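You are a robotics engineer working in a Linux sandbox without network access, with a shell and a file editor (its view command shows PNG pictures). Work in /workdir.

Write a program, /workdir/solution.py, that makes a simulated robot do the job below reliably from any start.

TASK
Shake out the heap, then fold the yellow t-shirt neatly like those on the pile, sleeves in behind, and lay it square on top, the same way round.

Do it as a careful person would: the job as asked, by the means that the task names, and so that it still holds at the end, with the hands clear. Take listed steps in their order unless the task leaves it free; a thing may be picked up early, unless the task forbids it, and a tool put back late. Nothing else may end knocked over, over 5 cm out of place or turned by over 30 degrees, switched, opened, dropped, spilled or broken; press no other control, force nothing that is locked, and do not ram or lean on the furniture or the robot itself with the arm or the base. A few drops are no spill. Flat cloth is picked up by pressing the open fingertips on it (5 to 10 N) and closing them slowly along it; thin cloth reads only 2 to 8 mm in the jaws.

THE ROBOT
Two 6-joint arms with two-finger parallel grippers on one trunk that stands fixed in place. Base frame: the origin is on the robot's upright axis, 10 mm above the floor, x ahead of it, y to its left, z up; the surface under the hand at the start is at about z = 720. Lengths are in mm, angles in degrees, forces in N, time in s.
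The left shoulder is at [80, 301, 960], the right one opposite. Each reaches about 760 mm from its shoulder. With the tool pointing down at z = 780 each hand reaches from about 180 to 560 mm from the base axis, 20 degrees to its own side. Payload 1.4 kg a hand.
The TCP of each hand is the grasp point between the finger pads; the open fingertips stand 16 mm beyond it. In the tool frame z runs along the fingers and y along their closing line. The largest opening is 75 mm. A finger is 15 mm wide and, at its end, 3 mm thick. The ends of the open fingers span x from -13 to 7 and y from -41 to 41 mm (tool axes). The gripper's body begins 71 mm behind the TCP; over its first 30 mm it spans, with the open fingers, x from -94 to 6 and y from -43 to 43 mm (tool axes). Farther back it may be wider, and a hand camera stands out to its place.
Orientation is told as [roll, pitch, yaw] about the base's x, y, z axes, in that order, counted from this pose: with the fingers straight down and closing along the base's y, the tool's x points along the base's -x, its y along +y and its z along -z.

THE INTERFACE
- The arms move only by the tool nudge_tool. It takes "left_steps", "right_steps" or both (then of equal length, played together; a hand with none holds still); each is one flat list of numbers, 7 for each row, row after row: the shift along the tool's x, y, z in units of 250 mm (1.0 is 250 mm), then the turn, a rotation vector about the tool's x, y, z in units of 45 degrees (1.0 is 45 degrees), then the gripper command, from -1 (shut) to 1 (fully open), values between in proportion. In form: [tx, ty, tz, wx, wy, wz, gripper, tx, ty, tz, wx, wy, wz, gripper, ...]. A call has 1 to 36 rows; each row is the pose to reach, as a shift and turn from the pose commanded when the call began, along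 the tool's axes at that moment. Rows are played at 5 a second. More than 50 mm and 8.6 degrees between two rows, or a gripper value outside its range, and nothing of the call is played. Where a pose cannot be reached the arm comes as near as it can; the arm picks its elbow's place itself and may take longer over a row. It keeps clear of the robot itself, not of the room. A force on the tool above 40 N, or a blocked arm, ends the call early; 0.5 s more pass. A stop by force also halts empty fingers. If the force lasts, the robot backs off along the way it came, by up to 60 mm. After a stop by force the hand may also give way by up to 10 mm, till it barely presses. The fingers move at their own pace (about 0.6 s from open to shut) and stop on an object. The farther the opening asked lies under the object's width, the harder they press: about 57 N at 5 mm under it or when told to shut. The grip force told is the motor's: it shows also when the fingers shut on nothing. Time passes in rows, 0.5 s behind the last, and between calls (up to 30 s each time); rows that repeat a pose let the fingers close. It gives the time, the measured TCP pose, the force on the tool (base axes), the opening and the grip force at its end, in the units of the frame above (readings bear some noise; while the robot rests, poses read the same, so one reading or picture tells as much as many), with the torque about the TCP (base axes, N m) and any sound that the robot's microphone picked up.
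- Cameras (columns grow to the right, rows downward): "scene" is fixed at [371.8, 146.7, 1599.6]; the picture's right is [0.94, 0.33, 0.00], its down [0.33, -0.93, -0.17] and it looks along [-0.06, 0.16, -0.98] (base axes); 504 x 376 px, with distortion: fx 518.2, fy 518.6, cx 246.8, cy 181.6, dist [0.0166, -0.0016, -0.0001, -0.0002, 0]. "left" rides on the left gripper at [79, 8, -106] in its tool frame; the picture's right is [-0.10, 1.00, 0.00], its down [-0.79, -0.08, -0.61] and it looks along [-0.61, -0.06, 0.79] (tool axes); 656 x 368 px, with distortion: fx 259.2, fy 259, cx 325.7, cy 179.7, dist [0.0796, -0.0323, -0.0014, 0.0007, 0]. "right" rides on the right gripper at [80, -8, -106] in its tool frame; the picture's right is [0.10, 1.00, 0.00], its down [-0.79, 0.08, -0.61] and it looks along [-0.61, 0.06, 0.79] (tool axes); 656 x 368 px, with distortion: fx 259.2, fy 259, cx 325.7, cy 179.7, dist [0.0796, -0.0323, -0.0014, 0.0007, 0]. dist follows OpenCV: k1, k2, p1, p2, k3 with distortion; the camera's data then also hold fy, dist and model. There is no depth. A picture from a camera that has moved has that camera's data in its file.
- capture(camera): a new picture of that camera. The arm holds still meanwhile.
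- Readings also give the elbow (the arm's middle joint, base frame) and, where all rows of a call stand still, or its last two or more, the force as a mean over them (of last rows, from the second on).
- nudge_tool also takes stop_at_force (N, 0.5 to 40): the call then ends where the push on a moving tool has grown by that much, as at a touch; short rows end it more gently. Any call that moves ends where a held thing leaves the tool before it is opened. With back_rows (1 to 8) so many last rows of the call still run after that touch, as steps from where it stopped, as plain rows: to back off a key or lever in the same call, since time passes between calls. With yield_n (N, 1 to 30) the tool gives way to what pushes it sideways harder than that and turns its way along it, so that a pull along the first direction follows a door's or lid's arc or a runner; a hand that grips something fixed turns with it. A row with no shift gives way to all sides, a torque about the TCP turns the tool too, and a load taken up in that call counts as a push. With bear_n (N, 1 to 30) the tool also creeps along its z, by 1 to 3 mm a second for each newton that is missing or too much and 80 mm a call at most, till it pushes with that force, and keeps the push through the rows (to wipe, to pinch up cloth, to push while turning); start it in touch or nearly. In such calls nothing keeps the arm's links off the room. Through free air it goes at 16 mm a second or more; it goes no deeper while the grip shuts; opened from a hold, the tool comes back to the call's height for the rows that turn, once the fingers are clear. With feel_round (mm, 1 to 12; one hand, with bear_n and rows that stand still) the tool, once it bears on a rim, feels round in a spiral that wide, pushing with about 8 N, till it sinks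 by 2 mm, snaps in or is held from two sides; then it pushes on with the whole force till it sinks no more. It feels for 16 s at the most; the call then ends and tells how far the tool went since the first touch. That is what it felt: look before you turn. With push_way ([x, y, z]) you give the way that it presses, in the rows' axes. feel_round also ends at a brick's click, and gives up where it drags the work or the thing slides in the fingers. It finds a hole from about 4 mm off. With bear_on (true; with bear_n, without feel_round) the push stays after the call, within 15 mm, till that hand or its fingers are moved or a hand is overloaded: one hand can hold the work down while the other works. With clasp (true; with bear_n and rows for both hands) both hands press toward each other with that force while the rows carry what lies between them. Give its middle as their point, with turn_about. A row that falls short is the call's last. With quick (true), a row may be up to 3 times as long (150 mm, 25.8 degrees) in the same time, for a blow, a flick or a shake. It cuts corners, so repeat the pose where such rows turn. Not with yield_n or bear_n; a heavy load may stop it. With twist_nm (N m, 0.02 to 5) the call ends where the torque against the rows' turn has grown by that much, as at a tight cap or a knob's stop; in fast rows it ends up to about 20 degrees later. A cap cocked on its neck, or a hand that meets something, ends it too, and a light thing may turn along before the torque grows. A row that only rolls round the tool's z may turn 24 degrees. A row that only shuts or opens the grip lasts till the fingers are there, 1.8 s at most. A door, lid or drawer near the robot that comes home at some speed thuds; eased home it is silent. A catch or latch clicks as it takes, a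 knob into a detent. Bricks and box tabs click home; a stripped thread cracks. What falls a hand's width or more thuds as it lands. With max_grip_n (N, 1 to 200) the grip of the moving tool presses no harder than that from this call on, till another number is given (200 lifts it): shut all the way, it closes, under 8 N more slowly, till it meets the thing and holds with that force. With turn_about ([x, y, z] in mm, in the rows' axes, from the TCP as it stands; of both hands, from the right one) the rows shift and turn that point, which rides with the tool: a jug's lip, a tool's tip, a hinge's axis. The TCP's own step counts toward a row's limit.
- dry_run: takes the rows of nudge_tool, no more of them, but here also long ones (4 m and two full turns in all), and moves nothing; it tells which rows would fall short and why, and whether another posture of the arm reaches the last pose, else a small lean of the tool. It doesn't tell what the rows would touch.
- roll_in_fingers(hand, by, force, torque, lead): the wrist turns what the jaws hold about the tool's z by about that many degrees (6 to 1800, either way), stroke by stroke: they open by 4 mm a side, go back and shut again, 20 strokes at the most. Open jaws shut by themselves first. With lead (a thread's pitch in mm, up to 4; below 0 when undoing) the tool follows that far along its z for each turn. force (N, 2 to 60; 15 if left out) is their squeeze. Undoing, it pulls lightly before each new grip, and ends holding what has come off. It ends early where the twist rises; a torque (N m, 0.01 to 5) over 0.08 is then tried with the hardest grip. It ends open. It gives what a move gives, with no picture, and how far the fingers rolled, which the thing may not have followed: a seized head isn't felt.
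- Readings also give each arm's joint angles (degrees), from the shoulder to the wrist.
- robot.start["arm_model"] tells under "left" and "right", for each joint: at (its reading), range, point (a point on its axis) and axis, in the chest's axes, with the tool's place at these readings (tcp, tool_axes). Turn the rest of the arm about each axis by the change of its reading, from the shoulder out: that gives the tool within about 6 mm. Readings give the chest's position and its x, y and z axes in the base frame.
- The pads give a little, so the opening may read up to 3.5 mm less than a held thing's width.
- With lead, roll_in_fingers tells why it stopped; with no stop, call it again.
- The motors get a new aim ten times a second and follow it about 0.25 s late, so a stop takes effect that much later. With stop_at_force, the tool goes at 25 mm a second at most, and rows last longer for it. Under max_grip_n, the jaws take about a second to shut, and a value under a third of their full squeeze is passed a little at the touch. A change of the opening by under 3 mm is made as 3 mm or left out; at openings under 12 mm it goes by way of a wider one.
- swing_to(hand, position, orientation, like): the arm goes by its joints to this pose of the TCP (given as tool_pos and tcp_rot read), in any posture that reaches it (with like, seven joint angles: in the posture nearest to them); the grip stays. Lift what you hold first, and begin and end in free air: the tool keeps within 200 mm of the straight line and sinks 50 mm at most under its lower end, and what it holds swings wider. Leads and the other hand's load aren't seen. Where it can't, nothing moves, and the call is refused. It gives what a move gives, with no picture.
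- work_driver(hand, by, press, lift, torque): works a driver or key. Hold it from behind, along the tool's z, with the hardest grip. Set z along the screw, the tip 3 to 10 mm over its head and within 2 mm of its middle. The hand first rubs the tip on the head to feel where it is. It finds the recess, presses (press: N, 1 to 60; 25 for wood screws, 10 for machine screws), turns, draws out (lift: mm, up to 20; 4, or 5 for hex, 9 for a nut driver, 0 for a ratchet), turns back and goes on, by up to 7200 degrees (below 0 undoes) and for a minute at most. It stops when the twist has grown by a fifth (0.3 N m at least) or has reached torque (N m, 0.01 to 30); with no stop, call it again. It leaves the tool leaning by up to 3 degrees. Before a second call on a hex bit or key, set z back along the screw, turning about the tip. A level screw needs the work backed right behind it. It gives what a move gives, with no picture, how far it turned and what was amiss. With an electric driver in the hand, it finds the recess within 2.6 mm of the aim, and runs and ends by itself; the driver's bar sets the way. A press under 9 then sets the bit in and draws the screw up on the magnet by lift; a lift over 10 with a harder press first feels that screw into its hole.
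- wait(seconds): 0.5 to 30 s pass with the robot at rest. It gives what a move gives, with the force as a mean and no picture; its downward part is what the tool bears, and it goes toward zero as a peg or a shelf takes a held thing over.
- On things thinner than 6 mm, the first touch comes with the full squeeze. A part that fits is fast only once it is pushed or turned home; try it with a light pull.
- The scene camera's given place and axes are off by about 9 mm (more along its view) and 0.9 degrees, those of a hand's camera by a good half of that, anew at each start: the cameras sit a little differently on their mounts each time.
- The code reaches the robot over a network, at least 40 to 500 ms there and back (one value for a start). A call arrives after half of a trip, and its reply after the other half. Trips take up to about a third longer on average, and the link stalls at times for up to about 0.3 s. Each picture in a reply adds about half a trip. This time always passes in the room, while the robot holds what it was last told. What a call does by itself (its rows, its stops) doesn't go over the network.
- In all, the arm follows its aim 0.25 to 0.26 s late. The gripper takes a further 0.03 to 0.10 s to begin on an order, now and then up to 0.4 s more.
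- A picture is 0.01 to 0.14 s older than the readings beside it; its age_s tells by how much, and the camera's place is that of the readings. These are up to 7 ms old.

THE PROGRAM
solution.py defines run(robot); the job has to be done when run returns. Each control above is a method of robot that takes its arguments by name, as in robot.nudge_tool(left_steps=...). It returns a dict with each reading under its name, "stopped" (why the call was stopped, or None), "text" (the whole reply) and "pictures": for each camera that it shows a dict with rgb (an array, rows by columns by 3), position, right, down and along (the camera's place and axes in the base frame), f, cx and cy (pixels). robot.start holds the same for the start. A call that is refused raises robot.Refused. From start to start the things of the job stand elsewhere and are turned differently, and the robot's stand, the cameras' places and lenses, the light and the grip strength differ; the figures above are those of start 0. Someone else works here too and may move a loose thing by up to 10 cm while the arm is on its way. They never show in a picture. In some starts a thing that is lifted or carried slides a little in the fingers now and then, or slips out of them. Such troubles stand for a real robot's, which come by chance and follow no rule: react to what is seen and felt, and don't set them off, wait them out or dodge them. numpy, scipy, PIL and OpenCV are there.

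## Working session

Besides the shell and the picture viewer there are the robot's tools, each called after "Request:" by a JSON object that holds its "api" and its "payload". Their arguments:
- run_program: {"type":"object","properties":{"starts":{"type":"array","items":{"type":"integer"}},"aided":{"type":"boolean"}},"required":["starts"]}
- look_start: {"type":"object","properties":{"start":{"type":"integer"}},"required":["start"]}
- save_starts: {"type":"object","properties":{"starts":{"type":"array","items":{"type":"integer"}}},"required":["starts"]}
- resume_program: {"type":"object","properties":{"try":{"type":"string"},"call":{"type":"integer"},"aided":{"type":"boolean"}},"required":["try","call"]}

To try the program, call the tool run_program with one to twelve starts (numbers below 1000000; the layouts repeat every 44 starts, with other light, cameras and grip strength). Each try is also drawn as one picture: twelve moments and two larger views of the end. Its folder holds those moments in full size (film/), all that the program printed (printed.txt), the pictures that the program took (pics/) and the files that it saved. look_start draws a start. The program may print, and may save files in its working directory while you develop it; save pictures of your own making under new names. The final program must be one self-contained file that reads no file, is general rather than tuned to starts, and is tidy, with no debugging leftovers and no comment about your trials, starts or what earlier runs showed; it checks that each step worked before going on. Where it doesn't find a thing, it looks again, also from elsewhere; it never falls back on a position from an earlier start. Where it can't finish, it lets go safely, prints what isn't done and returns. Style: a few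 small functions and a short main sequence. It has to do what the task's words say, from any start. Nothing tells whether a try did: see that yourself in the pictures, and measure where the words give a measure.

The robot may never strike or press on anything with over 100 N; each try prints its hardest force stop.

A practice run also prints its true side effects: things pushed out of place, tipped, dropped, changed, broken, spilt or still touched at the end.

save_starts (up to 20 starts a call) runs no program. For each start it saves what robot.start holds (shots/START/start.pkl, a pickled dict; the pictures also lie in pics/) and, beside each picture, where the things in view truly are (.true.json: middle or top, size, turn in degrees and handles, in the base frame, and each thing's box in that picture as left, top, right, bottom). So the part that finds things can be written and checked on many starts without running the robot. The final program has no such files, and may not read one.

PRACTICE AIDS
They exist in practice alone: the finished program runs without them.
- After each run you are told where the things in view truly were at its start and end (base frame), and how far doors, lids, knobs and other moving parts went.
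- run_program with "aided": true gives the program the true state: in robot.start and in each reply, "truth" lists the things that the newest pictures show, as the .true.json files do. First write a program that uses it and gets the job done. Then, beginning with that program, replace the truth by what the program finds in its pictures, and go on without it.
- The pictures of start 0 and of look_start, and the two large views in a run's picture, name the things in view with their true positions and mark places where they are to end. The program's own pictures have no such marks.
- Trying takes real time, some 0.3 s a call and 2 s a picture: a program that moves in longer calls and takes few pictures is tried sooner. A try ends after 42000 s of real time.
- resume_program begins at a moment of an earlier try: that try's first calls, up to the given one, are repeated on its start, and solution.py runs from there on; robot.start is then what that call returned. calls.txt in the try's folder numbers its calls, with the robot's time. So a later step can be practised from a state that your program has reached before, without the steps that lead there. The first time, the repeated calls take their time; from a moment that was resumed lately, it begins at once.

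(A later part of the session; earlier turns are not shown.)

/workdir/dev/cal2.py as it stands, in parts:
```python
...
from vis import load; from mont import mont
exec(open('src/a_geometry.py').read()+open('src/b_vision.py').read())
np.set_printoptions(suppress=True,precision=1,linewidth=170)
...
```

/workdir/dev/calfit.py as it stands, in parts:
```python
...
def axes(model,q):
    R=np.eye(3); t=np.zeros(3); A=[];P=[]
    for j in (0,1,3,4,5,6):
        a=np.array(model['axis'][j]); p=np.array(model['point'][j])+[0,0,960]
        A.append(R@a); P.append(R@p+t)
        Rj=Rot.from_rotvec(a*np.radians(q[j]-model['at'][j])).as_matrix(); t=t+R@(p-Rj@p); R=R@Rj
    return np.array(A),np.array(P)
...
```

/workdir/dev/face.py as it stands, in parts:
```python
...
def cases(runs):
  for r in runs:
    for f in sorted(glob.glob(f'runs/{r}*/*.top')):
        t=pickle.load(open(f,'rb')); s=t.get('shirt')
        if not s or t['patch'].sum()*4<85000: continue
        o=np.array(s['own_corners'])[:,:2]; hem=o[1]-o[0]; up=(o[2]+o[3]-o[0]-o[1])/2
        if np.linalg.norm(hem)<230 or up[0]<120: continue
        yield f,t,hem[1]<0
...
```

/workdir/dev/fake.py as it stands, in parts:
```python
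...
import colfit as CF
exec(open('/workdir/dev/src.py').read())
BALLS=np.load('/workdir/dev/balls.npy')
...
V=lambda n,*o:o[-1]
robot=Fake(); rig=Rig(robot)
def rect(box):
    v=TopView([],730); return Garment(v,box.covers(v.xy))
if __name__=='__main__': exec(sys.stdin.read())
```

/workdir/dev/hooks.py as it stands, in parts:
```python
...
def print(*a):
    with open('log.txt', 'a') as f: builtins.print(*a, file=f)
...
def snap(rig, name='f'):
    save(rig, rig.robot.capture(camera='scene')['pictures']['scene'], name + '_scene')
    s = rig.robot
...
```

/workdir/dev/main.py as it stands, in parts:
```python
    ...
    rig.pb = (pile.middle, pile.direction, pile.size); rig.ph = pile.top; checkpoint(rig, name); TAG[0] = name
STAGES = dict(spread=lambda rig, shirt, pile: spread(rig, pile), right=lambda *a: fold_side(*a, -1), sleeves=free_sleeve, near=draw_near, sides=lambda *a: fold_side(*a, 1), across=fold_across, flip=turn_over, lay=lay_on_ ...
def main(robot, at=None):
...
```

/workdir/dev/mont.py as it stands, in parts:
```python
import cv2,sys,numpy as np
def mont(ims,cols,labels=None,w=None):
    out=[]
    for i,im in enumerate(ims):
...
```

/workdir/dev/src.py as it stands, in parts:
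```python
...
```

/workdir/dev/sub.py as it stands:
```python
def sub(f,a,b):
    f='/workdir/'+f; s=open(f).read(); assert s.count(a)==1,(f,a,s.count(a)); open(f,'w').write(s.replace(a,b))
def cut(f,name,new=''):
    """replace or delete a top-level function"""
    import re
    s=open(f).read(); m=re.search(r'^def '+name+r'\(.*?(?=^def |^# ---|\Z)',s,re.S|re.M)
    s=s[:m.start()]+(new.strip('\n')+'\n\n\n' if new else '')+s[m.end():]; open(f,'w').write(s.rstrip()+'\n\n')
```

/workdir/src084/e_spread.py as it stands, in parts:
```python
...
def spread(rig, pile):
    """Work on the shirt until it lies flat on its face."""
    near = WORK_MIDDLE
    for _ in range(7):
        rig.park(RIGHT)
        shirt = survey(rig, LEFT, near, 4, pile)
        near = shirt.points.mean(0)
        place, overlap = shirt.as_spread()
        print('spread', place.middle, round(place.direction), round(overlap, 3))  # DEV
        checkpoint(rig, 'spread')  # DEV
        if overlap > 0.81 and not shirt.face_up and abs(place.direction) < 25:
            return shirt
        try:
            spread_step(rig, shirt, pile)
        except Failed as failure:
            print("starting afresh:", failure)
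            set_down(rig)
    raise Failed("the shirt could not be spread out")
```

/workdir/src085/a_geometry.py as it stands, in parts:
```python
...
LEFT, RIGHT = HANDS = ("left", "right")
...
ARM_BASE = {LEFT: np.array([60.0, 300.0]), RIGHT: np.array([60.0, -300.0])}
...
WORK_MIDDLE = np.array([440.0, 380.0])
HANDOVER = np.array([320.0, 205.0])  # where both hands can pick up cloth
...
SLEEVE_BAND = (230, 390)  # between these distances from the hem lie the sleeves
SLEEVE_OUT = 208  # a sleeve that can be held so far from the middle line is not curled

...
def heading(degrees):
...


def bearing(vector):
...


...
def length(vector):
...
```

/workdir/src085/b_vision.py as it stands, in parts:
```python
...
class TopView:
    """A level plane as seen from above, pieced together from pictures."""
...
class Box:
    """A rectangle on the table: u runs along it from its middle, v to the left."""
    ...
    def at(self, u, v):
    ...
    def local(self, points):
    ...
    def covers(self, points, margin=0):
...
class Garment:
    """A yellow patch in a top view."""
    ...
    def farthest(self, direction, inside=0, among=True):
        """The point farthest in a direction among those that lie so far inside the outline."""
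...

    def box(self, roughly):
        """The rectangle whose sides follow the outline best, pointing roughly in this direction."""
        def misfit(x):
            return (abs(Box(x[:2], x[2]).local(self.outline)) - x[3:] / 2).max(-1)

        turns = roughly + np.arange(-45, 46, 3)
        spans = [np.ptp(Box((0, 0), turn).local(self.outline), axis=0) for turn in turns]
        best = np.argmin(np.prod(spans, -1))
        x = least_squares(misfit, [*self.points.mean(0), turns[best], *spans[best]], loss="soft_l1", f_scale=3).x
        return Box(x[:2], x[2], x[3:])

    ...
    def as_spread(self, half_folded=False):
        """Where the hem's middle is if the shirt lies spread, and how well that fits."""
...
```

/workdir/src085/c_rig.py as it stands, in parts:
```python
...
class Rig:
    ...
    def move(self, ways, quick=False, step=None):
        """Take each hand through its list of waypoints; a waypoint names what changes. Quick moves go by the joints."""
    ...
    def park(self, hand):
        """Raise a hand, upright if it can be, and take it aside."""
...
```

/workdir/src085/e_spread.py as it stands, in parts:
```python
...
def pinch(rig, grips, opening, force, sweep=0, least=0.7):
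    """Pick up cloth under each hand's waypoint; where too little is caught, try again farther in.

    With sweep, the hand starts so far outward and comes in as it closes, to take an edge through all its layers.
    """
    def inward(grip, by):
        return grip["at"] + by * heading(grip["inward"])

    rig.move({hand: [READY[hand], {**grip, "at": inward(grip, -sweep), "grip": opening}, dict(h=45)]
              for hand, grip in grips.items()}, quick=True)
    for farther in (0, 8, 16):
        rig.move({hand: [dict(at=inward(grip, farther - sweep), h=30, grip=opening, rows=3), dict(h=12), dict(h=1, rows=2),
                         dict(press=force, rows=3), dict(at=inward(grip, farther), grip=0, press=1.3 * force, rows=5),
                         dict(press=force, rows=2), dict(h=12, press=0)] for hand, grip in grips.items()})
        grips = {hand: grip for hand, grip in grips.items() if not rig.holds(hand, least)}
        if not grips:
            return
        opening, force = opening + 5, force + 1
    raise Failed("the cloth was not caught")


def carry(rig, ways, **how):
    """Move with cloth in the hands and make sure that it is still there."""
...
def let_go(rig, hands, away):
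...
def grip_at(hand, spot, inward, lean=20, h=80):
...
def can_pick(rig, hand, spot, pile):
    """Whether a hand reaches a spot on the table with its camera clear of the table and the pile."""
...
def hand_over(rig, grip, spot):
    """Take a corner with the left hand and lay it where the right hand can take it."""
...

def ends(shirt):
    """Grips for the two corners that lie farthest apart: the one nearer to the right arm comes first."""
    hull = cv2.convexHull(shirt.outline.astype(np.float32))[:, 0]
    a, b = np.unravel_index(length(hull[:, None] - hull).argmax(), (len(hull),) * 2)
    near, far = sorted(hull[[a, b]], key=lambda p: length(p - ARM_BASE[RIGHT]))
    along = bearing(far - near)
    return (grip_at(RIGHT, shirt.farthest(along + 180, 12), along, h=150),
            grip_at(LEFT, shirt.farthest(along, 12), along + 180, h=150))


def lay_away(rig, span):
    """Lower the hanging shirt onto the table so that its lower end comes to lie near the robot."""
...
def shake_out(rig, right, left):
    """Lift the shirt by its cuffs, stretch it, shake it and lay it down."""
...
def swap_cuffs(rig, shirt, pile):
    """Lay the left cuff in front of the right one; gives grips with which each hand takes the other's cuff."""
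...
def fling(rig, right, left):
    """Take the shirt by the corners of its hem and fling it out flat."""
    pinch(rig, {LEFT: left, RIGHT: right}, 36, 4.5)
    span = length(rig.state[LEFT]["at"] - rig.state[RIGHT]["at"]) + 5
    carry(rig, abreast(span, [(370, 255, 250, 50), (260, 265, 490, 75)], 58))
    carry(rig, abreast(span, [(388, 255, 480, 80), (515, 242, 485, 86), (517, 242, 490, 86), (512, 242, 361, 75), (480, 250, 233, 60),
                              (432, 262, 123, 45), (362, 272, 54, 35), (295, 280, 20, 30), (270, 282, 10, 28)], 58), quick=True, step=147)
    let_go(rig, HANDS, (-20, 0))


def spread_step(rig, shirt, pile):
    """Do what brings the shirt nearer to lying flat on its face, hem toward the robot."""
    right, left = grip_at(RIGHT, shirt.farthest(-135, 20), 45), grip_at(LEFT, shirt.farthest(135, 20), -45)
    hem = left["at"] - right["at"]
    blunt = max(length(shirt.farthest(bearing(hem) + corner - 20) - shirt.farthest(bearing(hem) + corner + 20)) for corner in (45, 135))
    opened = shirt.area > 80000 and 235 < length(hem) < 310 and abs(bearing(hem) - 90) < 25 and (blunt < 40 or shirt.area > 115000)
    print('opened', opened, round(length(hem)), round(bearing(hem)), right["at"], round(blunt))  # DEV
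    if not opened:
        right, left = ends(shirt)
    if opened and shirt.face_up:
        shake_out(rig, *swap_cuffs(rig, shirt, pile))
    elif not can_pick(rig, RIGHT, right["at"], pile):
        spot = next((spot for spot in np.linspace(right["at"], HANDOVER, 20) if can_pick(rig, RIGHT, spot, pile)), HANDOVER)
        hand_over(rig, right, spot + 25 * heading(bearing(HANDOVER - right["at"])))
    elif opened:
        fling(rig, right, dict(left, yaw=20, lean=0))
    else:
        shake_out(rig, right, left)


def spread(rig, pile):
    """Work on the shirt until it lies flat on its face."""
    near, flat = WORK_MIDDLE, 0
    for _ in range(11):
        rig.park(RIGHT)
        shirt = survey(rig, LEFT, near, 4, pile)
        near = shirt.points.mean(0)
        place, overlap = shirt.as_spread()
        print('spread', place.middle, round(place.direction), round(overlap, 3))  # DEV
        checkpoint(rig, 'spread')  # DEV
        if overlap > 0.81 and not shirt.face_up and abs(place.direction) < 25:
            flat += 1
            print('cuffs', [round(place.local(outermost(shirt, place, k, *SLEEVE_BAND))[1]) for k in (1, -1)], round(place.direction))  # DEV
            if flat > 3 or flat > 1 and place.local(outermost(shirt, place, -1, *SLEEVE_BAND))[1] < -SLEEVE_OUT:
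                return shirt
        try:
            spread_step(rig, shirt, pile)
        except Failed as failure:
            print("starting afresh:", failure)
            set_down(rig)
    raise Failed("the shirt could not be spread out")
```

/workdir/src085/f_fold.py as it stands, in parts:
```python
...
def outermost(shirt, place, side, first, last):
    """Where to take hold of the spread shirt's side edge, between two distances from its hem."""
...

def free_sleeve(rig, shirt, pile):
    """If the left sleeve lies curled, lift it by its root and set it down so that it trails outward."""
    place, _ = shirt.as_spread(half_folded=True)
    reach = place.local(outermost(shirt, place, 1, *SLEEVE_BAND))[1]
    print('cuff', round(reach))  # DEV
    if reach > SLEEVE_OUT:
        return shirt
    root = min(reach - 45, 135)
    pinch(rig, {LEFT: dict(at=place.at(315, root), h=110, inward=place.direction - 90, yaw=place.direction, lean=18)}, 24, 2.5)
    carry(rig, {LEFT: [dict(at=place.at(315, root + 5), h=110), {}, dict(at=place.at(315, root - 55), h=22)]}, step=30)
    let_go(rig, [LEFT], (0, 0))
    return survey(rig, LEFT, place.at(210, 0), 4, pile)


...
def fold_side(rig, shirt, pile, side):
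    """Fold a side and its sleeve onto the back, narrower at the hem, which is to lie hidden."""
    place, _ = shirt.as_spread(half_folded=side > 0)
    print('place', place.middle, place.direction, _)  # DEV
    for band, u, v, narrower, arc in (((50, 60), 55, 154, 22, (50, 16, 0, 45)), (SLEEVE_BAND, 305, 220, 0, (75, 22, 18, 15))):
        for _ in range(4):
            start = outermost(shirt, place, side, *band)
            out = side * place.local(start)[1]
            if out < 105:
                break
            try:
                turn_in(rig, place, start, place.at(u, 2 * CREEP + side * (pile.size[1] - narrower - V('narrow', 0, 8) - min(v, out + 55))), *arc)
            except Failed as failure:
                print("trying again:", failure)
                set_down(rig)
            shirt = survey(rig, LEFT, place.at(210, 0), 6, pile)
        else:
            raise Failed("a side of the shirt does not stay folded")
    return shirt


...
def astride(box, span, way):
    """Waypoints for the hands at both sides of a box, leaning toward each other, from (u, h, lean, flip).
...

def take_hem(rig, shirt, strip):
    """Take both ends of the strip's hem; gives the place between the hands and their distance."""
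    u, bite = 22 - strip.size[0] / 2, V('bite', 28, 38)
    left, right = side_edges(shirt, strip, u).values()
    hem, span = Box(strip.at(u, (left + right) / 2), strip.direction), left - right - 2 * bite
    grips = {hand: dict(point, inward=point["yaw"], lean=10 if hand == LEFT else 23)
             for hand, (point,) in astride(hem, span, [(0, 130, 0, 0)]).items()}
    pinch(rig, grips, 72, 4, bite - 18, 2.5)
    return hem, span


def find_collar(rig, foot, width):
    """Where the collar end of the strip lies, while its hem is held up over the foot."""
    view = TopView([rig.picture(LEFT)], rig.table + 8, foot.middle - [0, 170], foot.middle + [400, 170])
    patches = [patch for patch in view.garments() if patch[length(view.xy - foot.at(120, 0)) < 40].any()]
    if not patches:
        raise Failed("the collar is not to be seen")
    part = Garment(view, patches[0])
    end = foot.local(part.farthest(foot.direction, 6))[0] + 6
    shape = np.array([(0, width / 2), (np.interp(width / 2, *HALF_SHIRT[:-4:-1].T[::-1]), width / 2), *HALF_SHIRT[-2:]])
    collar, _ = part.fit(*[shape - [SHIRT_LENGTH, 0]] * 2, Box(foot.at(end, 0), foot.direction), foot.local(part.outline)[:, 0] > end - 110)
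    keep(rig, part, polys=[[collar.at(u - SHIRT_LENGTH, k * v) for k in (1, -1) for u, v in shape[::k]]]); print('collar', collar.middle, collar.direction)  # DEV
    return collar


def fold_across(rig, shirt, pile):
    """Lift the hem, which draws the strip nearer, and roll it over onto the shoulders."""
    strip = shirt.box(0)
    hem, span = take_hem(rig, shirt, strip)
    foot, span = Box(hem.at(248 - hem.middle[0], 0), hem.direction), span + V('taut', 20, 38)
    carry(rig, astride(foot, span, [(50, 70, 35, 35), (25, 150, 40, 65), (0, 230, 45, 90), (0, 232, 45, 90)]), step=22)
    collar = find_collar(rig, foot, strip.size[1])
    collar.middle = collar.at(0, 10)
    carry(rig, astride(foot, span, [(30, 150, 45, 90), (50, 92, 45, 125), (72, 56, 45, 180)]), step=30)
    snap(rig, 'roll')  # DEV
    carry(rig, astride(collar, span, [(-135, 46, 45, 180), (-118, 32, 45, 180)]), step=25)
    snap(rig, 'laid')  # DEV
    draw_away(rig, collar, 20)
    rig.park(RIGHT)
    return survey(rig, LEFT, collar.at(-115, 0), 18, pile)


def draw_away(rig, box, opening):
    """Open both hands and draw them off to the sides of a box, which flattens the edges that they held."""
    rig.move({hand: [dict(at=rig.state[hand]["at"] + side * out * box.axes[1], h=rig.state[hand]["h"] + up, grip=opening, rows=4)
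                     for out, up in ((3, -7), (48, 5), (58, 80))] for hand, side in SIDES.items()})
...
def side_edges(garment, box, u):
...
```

```bash
cd /workdir
cat > dev/flings.py <<'E'
exec(open('/workdir/dev/src.py').read())
def load(f):
    t=pickle.load(open(f,'rb')); v=TopView([],730,t['low'],t['low']+t['cell']*np.array(t['patch'].shape)-.01,t['cell']); v.rgb=t['rgb'].astype('f'); v.seen=t['seen']; return t,Garment(v,t['patch'])
if __name__=='__main__':
  from show import draw
  rows=[]
  for d in sorted(sum([glob.glob(f'runs/{r}*') for r in sys.argv[1].split(',')],[])):
    fs=sorted(glob.glob(d+'/*_spread.top'))
    for k,f in enumerate(fs):
        t=pickle.load(open(f,'rb'))
        if t['shirt'] and t['shirt']['neck'][0]>600 and t['patch'].sum()*4>110000:
            t,g=load(f); p,o=g.as_spread(); t0,g0=load(fs[k-1]); r,l=g0.farthest(-135,20),g0.farthest(135,20)
            c=[round(p.local(outermost(g,p,s,230,390))[1]) for s in (1,-1)]
            rows.append((c[0],f"{d[5:].replace('_start','/'):7} {c} o{o:.2f} dir{p.direction:.0f} R{r.astype(int)} span{length(l-r):.0f} b{bearing(l-r):.0f}",fs[k-1],f)); break
  rows.sort()
  for r in rows: print(r[1])
  pickle.dump(rows,open('view/rows.pk','wb'))
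E
python3 dev/flings.py 081,082,083,084,085 | paste - - | expand -t 62
```

```text
082/15  [105, -219] o0.83 dir3 R[290 316] span260 b88         085/1   [125, -221] o0.86 dir1 R[262 340] span273 b82
085/15  [136, -218] o0.88 dir1 R[286 320] span270 b87         083/12  [139, -221] o0.91 dir-1 R[284 326] span268 b93
085/19  [145, -214] o0.87 dir-3 R[290 320] span272 b89        081/3   [151, -224] o0.92 dir-1 R[314 322] span282 b93
081/12  [153, -218] o0.91 dir-1 R[286 316] span273 b94        084/9   [159, -224] o0.93 dir-2 R[296 290] span288 b96
085/9   [159, -194] o0.94 dir-1 R[284 316] span276 b92        084/12  [160, -217] o0.92 dir-1 R[284 322] span276 b93
085/0   [160, -222] o0.92 dir-1 R[286 314] span275 b94        085/16  [161, -224] o0.91 dir-5 R[298 332] span268 b92
083/18  [166, -220] o0.94 dir-1 R[290 316] span280 b93        081/0   [168, -180] o0.92 dir-2 R[296 298] span272 b100
081/10  [168, -184] o0.92 dir-2 R[300 306] span281 b96        081/9   [171, -179] o0.93 dir-4 R[294 302] span261 b94
084/19  [171, -220] o0.93 dir-3 R[282 330] span249 b94        085/13  [172, -215] o0.92 dir-2 R[276 322] span269 b94
081/18  [174, -218] o0.94 dir-3 R[286 306] span280 b93        082/0   [174, -226] o0.93 dir-0 R[314 310] span276 b92
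081/1   [175, -223] o0.91 dir-1 R[290 332] span262 b93        081/16  [178, -225] o0.93 dir-3 R[276 318] span269 b94
083/13  [178, -210] o0.93 dir-3 R[276 322] span272 b93        083/4   [178, -198] o0.91 dir-7 R[292 324] span258 b92
083/14  [180, -227] o0.93 dir-3 R[284 316] span266 b96        082/9   [181, -216] o0.94 dir-3 R[286 294] span273 b95
081/2   [182, -232] o0.92 dir-3 R[290 312] span272 b96        084/18  [182, -226] o0.92 dir-2 R[294 314] span279 b95
082/5   [184, -190] o0.94 dir-1 R[306 310] span284 b92        083/15  [185, -227] o0.93 dir-2 R[288 322] span270 b93
081/7   [186, -215] o0.95 dir-3 R[292 320] span277 b94        082/10  [186, -201] o0.94 dir-3 R[292 304] span274 b96
084/8   [186, -204] o0.93 dir-1 R[298 304] span280 b96        084/5   [187, -181] o0.93 dir-3 R[312 316] span284 b91
083/6   [188, -220] o0.94 dir-2 R[308 300] span273 b95        082/17  [189, -224] o0.93 dir-2 R[328 310] span281 b96
083/9   [189, -200] o0.94 dir-2 R[278 318] span270 b92        084/13  [190, -219] o0.94 dir-1 R[278 312] span280 b93
084/4   [190, -226] o0.94 dir-3 R[292 310] span286 b81        083/5   [191, -220] o0.94 dir-1 R[316 316] span282 b92
082/6   [193, -191] o0.95 dir-2 R[298 314] span279 b95        081/13  [194, -212] o0.94 dir-3 R[278 316] span275 b94
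084/14  [195, -226] o0.94 dir-4 R[286 312] span267 b94        082/11  [196, -205] o0.95 dir-2 R[298 312] span266 b90
083/19  [196, -226] o0.94 dir-4 R[282 334] span268 b91        085/12  [198, -227] o0.93 dir-2 R[294 328] span274 b92
085/8   [198, -186] o0.93 dir-0 R[326 286] span279 b102       084/0   [199, -215] o0.94 dir-1 R[316 320] span282 b96
085/5   [200, -193] o0.94 dir-4 R[308 296] span279 b94        082/14  [206, -222] o0.93 dir-5 R[284 304] span284 b92
082/8   [206, -182] o0.94 dir-2 R[310 290] span281 b94        083/0   [208, -224] o0.94 dir-1 R[294 330] span276 b92
084/6   [213, -198] o0.94 dir-4 R[296 322] span276 b93        084/15  [215, -222] o0.93 dir-3 R[326 302] span271 b99
082/19  [222, -218] o0.93 dir-11 R[304 326] span272 b93       083/8   [223, -187] o0.95 dir-3 R[324 306] span274 b97
```

```bash
cd /workdir && grep -h ' own ' runs/086_start{2,7,12,13,16,18}/log.txt; which gcc cc g++ clang tcc; python3 -c "import numba" ; python3 -c "import mujoco; print(mujoco.__version__)"; python3 -m pip list 2>/dev/null | wc -l
```

```text
[113] own [[502, 262, 1070], [508, 530, 1075], [471, 537, 825], [469, 233, 836], [504, 413, 743]] open 0.14 top 388
[103] own [[511, 253, 1090], [524, 531, 1090], [534, 575, 811], [530, 226, 831], [549, 405, 743]] open 0.18 top 393
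[120] own [[514, 255, 1032], [524, 532, 1032], [504, 534, 761], [592, 229, 751], [504, 423, 722]] open 0.15 top 345
[127] own [[509, 247, 1083], [513, 541, 1081], [613, 535, 820], [575, 218, 794], [549, 449, 731]] open 0.18 top 397
[117] own [[507, 245, 1040], [514, 525, 1036], [517, 556, 764], [559, 215, 759], [458, 416, 736]] open 0.17 top 353
[104] own [[526, 254, 1073], [521, 544, 1088], [565, 602, 823], [595, 228, 814], [569, 441, 737]] open 0.2 top 396
3.10.0
0which: no gcc in (/usr/local/sbin:/usr/local/bin:/usr/sbin:/usr/bin:/sbin:/bin)
which: no cc in (/usr/local/sbin:/usr/local/bin:/usr/sbin:/usr/bin:/sbin:/bin)
which: no g++ in (/usr/local/sbin:/usr/local/bin:/usr/sbin:/usr/bin:/sbin:/bin)
which: no clang in (/usr/local/sbin:/usr/local/bin:/usr/sbin:/usr/bin:/sbin:/bin)
which: no tcc in (/usr/local/sbin:/usr/local/bin:/usr/sbin:/usr/bin:/sbin:/bin)
Traceback (most recent call last):
  File "<string>", line 1, in <module>
    import numba
ModuleNotFoundError: No module named 'numba'
```

```bash
cd /workdir && python3 - <<'E'
__name__='x'; exec(open('dev/flings.py').read())
rows=pickle.load(open('view/rows.pk','rb')); ims=[];lab=[]
for r in rows:
    t,g=load(r[3]); p,o=g.as_spread(); v=g.view
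    own=np.array(t['shirt']['own_corners']); off=p.at(412,0)-np.array(t['shirt']['neck'][:2])
    for side in (1,-1):
        reach=abs(p.local(outermost(g,p,side,230,390))[1])
        if reach>207: continue
        U,W=np.meshgrid(np.arange(430,190,-1.5),np.arange(240,40,-1.5),indexing='ij'); xy=p.middle+U[...,None]*p.axes[0]+side*W[...,None]*p.axes[1]
        im=cv2.remap(t['rgb'],((xy-v.low)/v.cell)[...,::-1].astype('f'),None,cv2.INTER_CUBIC)[...,::-1].copy()
        c=p.local(own[2:,:2]+off); c=c[np.argmax(side*c[:,1])]; cv2.circle(im,(int((240-side*c[1])/1.5),int((430-c[0])/1.5)),2,(0,0,255),-1)
        L=np.log(v.rgb[...,1]+10); dark=(cv2.morphologyEx(L,cv2.MORPH_BLACKHAT,np.ones((9,9))))[g.patch]; u,w=p.local(g.points).T
        z=(abs(u-300)<65)&(side*w>60)&(side*w<122)
        ims.append(im); lab.append(f"{'L' if side>0 else 'R'}{reach:.0f} {100*np.percentile(dark[z],97):.0f}")
cv2.imwrite('view/a.png',mont(ims,11,lab))
E
```

```text
(no output)
```

View /workdir/view/a.png

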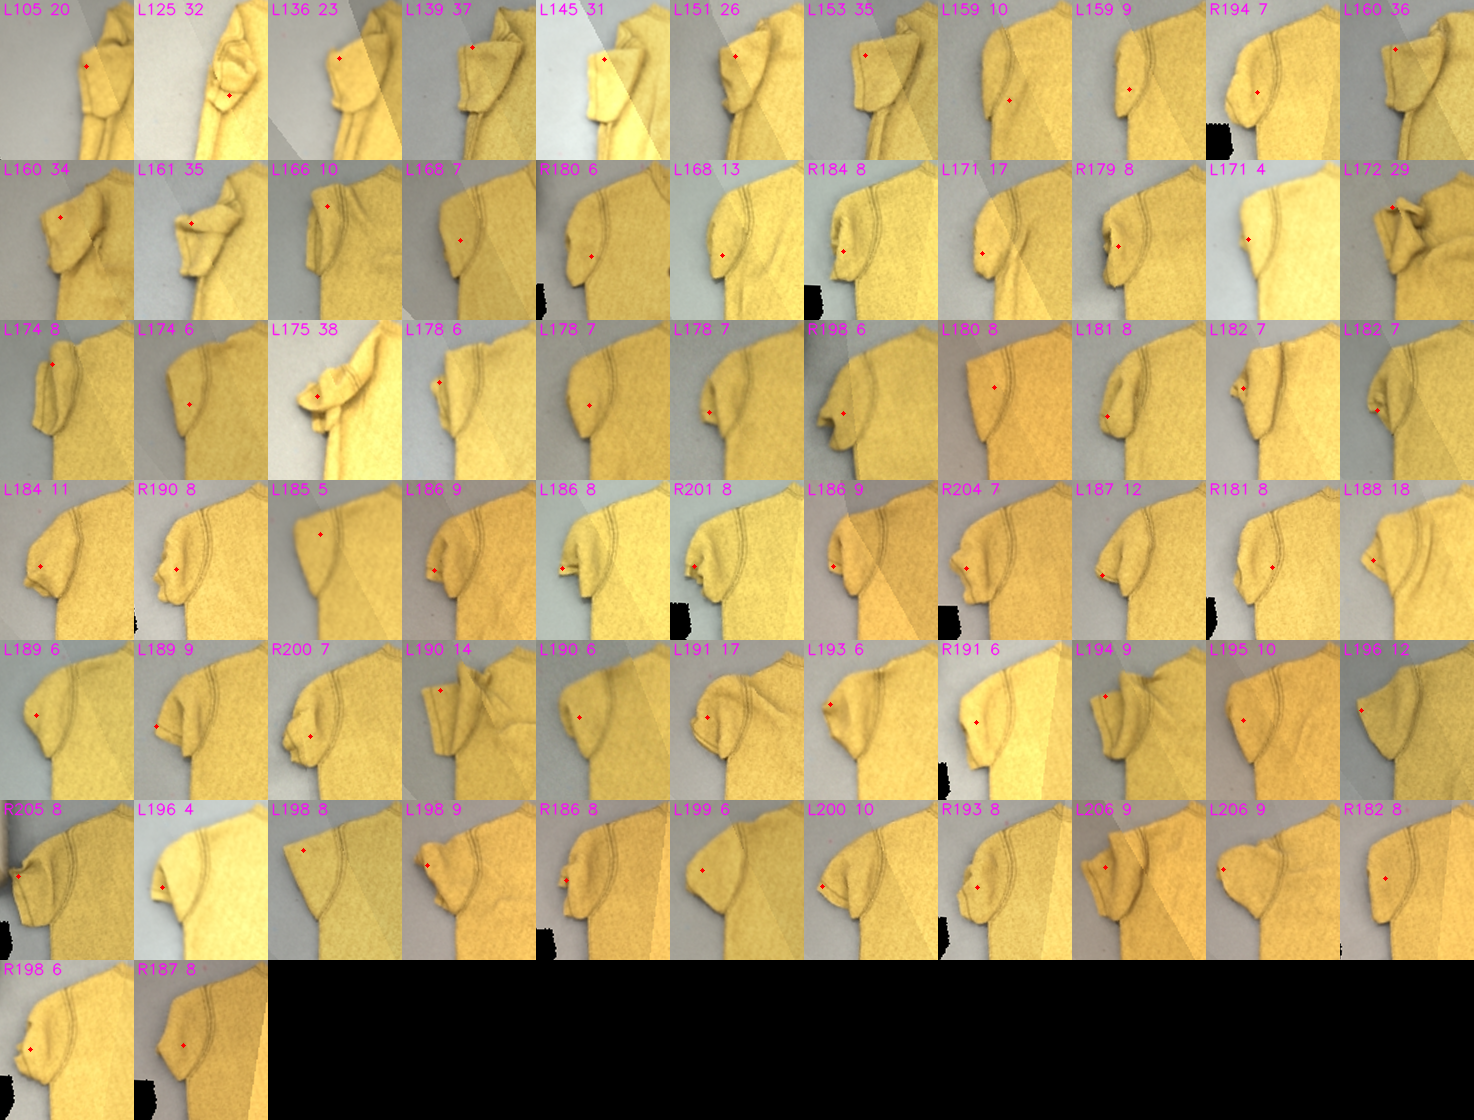

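```bash
cd /workdir
python3 - <<'E'
import re,sys; sys.path.insert(0,'dev')
from sub import sub,cut
f='src/f_fold.py'; e='src/e_spread.py'
cut(f,'free_sleeve','''
def lift_root(rig, place, side, reach):
    """Lift a sleeve that is tucked under by its root, and set it down so that its cuff trails outward."""
    root, high, back, roll = V('root', (45, 110, 55, 0), (22, 75, 28, 35)); root = min(reach - root, 180 - root)
    pinch(rig, {LEFT: dict(at=place.at(315, side * root), h=110, inward=place.direction - 90 * side, yaw=place.direction, lean=18)}, 24, 2.5)
    carry(rig, {LEFT: [dict(at=place.at(315, side * (root + 8)), h=high, roll=side * roll), {},
                       dict(at=place.at(315, side * (root - back)), h=20)]}, step=30)
    let_go(rig, [LEFT], (0, 0))


def pull_cuff(rig, place, side, cuff):
    """Draw a rumpled sleeve out straight."""
    pinch(rig, {LEFT: dict(at=cuff, h=110, inward=place.direction - 90 * side, yaw=place.direction, lean=18, roll=-8 * side)}, 40, 3, 10, 1.4)
    u = np.clip(place.local(cuff)[0] + 10, 285, 318)
    carry(rig, {LEFT: [dict(h=40), dict(at=place.at(u, side * (u / 2 + 68)), h=25, roll=15 * side), dict(h=12)]}, step=25)
    let_go(rig, [LEFT], 15 * side * place.axes[1])


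def free_sleeves(rig, shirt, pile):
    """See to it that both sleeves lie out flat."""
    for side in (1, -1):
        lifted = False
        for _ in range(4):
            place, _ = shirt.as_spread()
            cuff = outermost(shirt, place, side, *SLEEVE_BAND)
            reach = side * place.local(cuff)[1]
            creased = shirt.creases(Box(place.at(300, 91 * side), place.direction, (130, 62)))
            print('cuff', round(side * reach), round(100 * creased))  # DEV
            if reach > SLEEVE_OUT and not lifted:
                break
            lifted = not lifted and creased < 0.19
            if lifted:
                lift_root(rig, place, side, reach)
            else:
                pull_cuff(rig, place, side, cuff)
            shirt = survey(rig, LEFT, place.at(210, 0), 4, pile)
    return shirt
''')
sub(f,"55, 154, 22, (50","55, 154, 20, (50"); sub(f,"305, 220, 0, (75","305, 220, -12, (75"); sub(f," - V('narrow', 0, 8)","")
cut(f,'find_collar')
cut(f,'take_hem','''
def take_hem(rig, shirt, strip):
    """Take both ends of the strip's hem; gives the place between the hands and their distance."""
    u, bite = 22 - strip.size[0] / 2, 30
    left, right = side_edges(shirt, strip, u).values()
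    hem, span = Box(strip.at(u, (left + right) / 2), strip.direction), left - right - 2 * bite
    for hand, (point,) in astride(hem, span, [(0, 130, 8, 0)]).items():
        pinch(rig, {hand: dict(point, inward=point["yaw"])}, 68, 3.2, 10, 2.5)
        rig.move({hand: [dict(lean=32, h=8)]})
    return hem, span
''')
cut(f,'fold_across','''
def fold_across(rig, shirt, pile):
    """Roll the hem over onto the shoulders, low so that the flaps stay shut, drawing the strip nearer between the rolls."""
    strip = shirt.box(0)
    hem, span = take_hem(rig, shirt, strip)
    span += V('taut', 10, 24)
    far, near = 435 - hem.middle[0], 285 - hem.middle[0]
    end = near + strip.size[0] - 128 - far
    line = Box(strip.at(strip.local(hem.middle)[0], 8), strip.direction)
    carry(rig, astride(hem, span, [(6, 32, 34, 40), (20, 42, 38, 90), (42, 42, 45, 140), (65, 38, 45, 180)]), step=22)
    for ahead, back in ((far, near), (end, near + 95)):
        carry(rig, astride(line, span, [(ahead - 10, 38, 45, 180), (ahead, 22, 45, 180)]), step=22)
        snap(rig, 'roll')  # DEV
        rig.move({hand: [dict(h=8, press=2, rows=4), point, {}, dict(h=26, press=0, rows=2)]
                  for hand, (point,) in astride(line, span, [(back, 8, 45, 180)]).items()}, step=18)
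        snap(rig, 'roll')  # DEV
    draw_away(rig, line, 20)
    rig.park(RIGHT)
    return survey(rig, LEFT, line.at(back, 0), 18, pile)
''')
sub(e,"press=1.3 * force, rows=5)","press=1.3 * force, rows=max(5, opening // 7))")
sub(e,"(515, 242, 485, 86), (517, 242, 490, 86), (512, 242, 361, 75), (480, 250, 233, 60)","(510, 242, 485, 86), (512, 242, 490, 86), (505, 242, 361, 75), (474, 250, 233, 62)")
cut(e,'ends','''
def ends(shirt):
    """Grips for two corners that lie far apart, as the cuffs of a heap do: the one nearer to the right arm comes first."""
    hull = cv2.convexHull(shirt.outline.astype(np.float32))[:, 0]
    apart = length(hull[:, None] - hull)
    first = apart.max(1).argmax() if shirt.area < 55000 else hull[:, 0].argmin()
    near, far = sorted(hull[[first, apart[first].argmax()]], key=lambda p: length(p - ARM_BASE[RIGHT]))
    along = bearing(far - near)
    return (grip_at(RIGHT, shirt.farthest(along + 180, 12, length(shirt.points - near) < 80), along, h=150),
            grip_at(LEFT, shirt.farthest(along, 12, length(shirt.points - far) < 80), along + 180, h=150))
''')
cut(e,'spread_step','''
def spread_step(rig, shirt, pile):
    """Do what brings the shirt nearer to lying flat on its face, hem toward the robot."""
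    right, left = grip_at(RIGHT, shirt.farthest(-145, 20), 45), grip_at(LEFT, shirt.farthest(145, 20), -45)
    hem = left["at"] - right["at"]
    opened = shirt.area > 80000 and 205 < length(hem) < 310 and abs(bearing(hem) - 90) < 25
    print('opened', opened, round(length(hem)), round(bearing(hem)), right["at"])  # DEV
    if not opened:
        right, left = ends(shirt)
    if opened and shirt.face_up:
        shake_out(rig, *swap_cuffs(rig, shirt, pile))
    elif not can_pick(rig, RIGHT, right["at"], pile):
        spot = next((spot for spot in np.linspace(right["at"], HANDOVER, 20) if can_pick(rig, RIGHT, spot, pile)), HANDOVER)
        hand_over(rig, right, spot + 25 * heading(bearing(HANDOVER - right["at"])))
    elif opened:
        fling(rig, right, dict(left, yaw=20, lean=0))
    else:
        shake_out(rig, right, left)
''')
sub(e,"near, flat = WORK_MIDDLE, 0\n    for _ in range(11):","near = WORK_MIDDLE\n    for _ in range(10):")
s=open(e).read(); s=re.sub(r"            flat \+= 1\n.*?\n.*?\n    (            return shirt)",r"\1",s); open(e,'w').write(s)
sub('src/b_vision.py','    def box(self, roughly):','''    def creases(self, box):
        """How dark the narrow shadows on the cloth within a box are."""
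        shadows = cv2.morphologyEx(np.log(self.view.rgb[..., 1] + 10), cv2.MORPH_BLACKHAT, np.ones((9, 9)))
        return np.percentile((shadows * self.patch)[box.covers(self.view.xy)], 97)

    def box(self, roughly):''')
sub('src/a_geometry.py','SLEEVE_OUT = 208','SLEEVE_OUT = 205')
sub('dev/main.py',"right=lambda *a: fold_side(*a, -1), sleeves=free_sleeve, ","sleeves=free_sleeves, right=lambda *a: fold_side(*a, -1), ")
E
tail -22 src/e_spread.py; grep -h -B1 -E 'afresh' runs/08[1-5]*/log.txt | grep -o 'row.*' ; python3 dev/fake.py <<'E'
robot.verbose=0
survey=lambda *a:None
for m,d,w in (((460,280),10,135),((468,287),6,150),((470,287),-3,155),((497,285),-6,140),((458,300),2,140)):
    print('--',m,d,w); rig.park(LEFT); rig.park(RIGHT)
    b=Box(m,d,(420,w)); robot.verbose=d==6
    try: fold_across(rig,rect(b),None)
    except Failed as e: print(e)
    robot.verbose=0
rig.park(RIGHT)
for side in (1,-1):
    robot.verbose=0; place=Box((255,430),-2); lift_root(rig,place,side,185); robot.verbose=1; pull_cuff(rig,place,side,place.at(310,side*180))
E
```

```text
        shake_out(rig, right, left)


def spread(rig, pile):
    """Work on the shirt until it lies flat on its face."""
    near = WORK_MIDDLE
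    for _ in range(10):
        rig.park(RIGHT)
        shirt = survey(rig, LEFT, near, 4, pile)
        near = shirt.points.mean(0)
        place, overlap = shirt.as_spread()
        print('spread', place.middle, round(place.direction), round(overlap, 3))  # DEV
        checkpoint(rig, 'spread')  # DEV
        if overlap > 0.81 and not shirt.face_up and abs(place.direction) < 25:
            return shirt
        try:
            spread_step(rig, shirt, pile)
        except Failed as failure:
            print("starting afresh:", failure)
            set_down(rig)
    raise Failed("the shirt could not be spread out")

row 5 (right hand): the held thing left the tool; the commanded pose is now the measured one
row 5 (right hand): the held thing left the tool; the commanded pose is now the measured one
row 5 (right hand): the held thing left the tool; the commanded pose is now the measured one
row 5 (right hand): the held thing left the tool; the commanded pose is now the measured one
row 10 (row 10: the arm would meet the other arm; short by 14.0 mm and 1.0 degrees)
row 3 (row 3: the arm would meet the robot's body; short by 3.0 mm and 8.0 degrees)
row 3 (row 3: the arm would meet the robot's body; short by 4.0 mm and 8.0 degrees)
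row 2 (row 2: the arm would meet the robot's body; short by 1.0 mm and 4.0 degrees)
row 2 (row 2: the arm is stretched; short by 4.0 mm and 0.0 degrees)
row 6 (row 6: the arm is stretched; short by 11.0 mm and 2.0 degrees)
-- (460, 280) 10 135
rows 6 gap 487@4 camh 171 camx 184 l [264. 296. 796.] lean -0..10
rows 23 gap 484@3 camh 121 camx 184 l [267. 282. 758.] lean -1..0
rows 13 gap 488@0 camh 111 camx 192 l [268. 293. 752.] lean -5..0
-- (468, 287) 6 150
rows 6 gap 491@4 camh 171 camx 193 l [273. 324. 796.] lean -0..10
rows 22 gap 500@21 camh 121 camx 193 l [274. 312. 758.] lean -1..-0
rows 7 gap 507@0 camh 111 camx 196 l [275. 321. 752.] lean -1..0
rows 12 gap 79@10 camh 169 camx 268 r [291. 211. 796.] lean 1..15
rows 21 gap 67@17 camh 100 camx 263 r [290. 221. 758.] lean 1..2
rows 4 gap 76@0 camh 107 camx 267 r [291. 215. 752.] lean 2..4
rows 28 gap 86@0 camh 90 camx 197 l [342. 341. 784.] lean -39..-4 r [351. 206. 779.] lean -0..39
rows 5 gap 114@0 camh 97 camx 299 l [429. 358. 769.] lean -25..-22 r [436. 222. 762.] lean -0..0
rows 17 gap 114@16 camh 73 camx 215 l [280. 343. 771.] lean -25..-15 r [288. 208. 767.] lean -1..0
rows 8 gap 114@0 camh 105 camx 236 l [416. 357. 769.] lean -25..-16 r [423. 222. 763.] lean -0..0
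rows 10 gap 114@9 camh 81 camx 309 l [374. 352. 772.] lean -24..-22 r [383. 218. 767.] lean -1..-0
rows 12 gap 116@0 camh 112 camx 312 l [368. 410. 857.] lean -22..-16 r [389. 160. 854.] lean -0..0
rows 9 gap 235@0 camh 253 camx 999 r [ 284. -480.  987.] lean -0..18
-- (470, 287) -3 155
-- (497, 285) -6 140
-- (458, 300) 2 140
rows 6 gap 493@4 camh 171 camx 187 l [266. 344. 796.] lean 0..10
rows 23 gap 512@0 camh 116 camx 187 l [268. 337. 757.] lean -1..0
rows 7 gap 523@2 camh 109 camx 418 l [560. 611. 794.] lean 10..36
rows 17 gap 691@0 camh 51 camx 999 l [560. 601. 759.] lean 28..33
rows 6 gap 681@4 camh 86 camx 999 l [571. 642. 759.] lean 26..32
rows 4 gap 678@3 camh 89 camx 999 l [571. 657. 823.] lean 26..31
rows 7 gap 478@5 camh 140 camx 410 l [550. 227. 795.] lean 10..18
rows 17 gap 482@0 camh 84 camx 435 l [551. 237. 759.] lean 16..18
rows 6 gap 486@1 camh 102 camx 443 l [557. 196. 759.] lean 18..18
rows 4 gap 490@3 camh 105 camx 451 l [557. 181. 823.] lean 18..18
```

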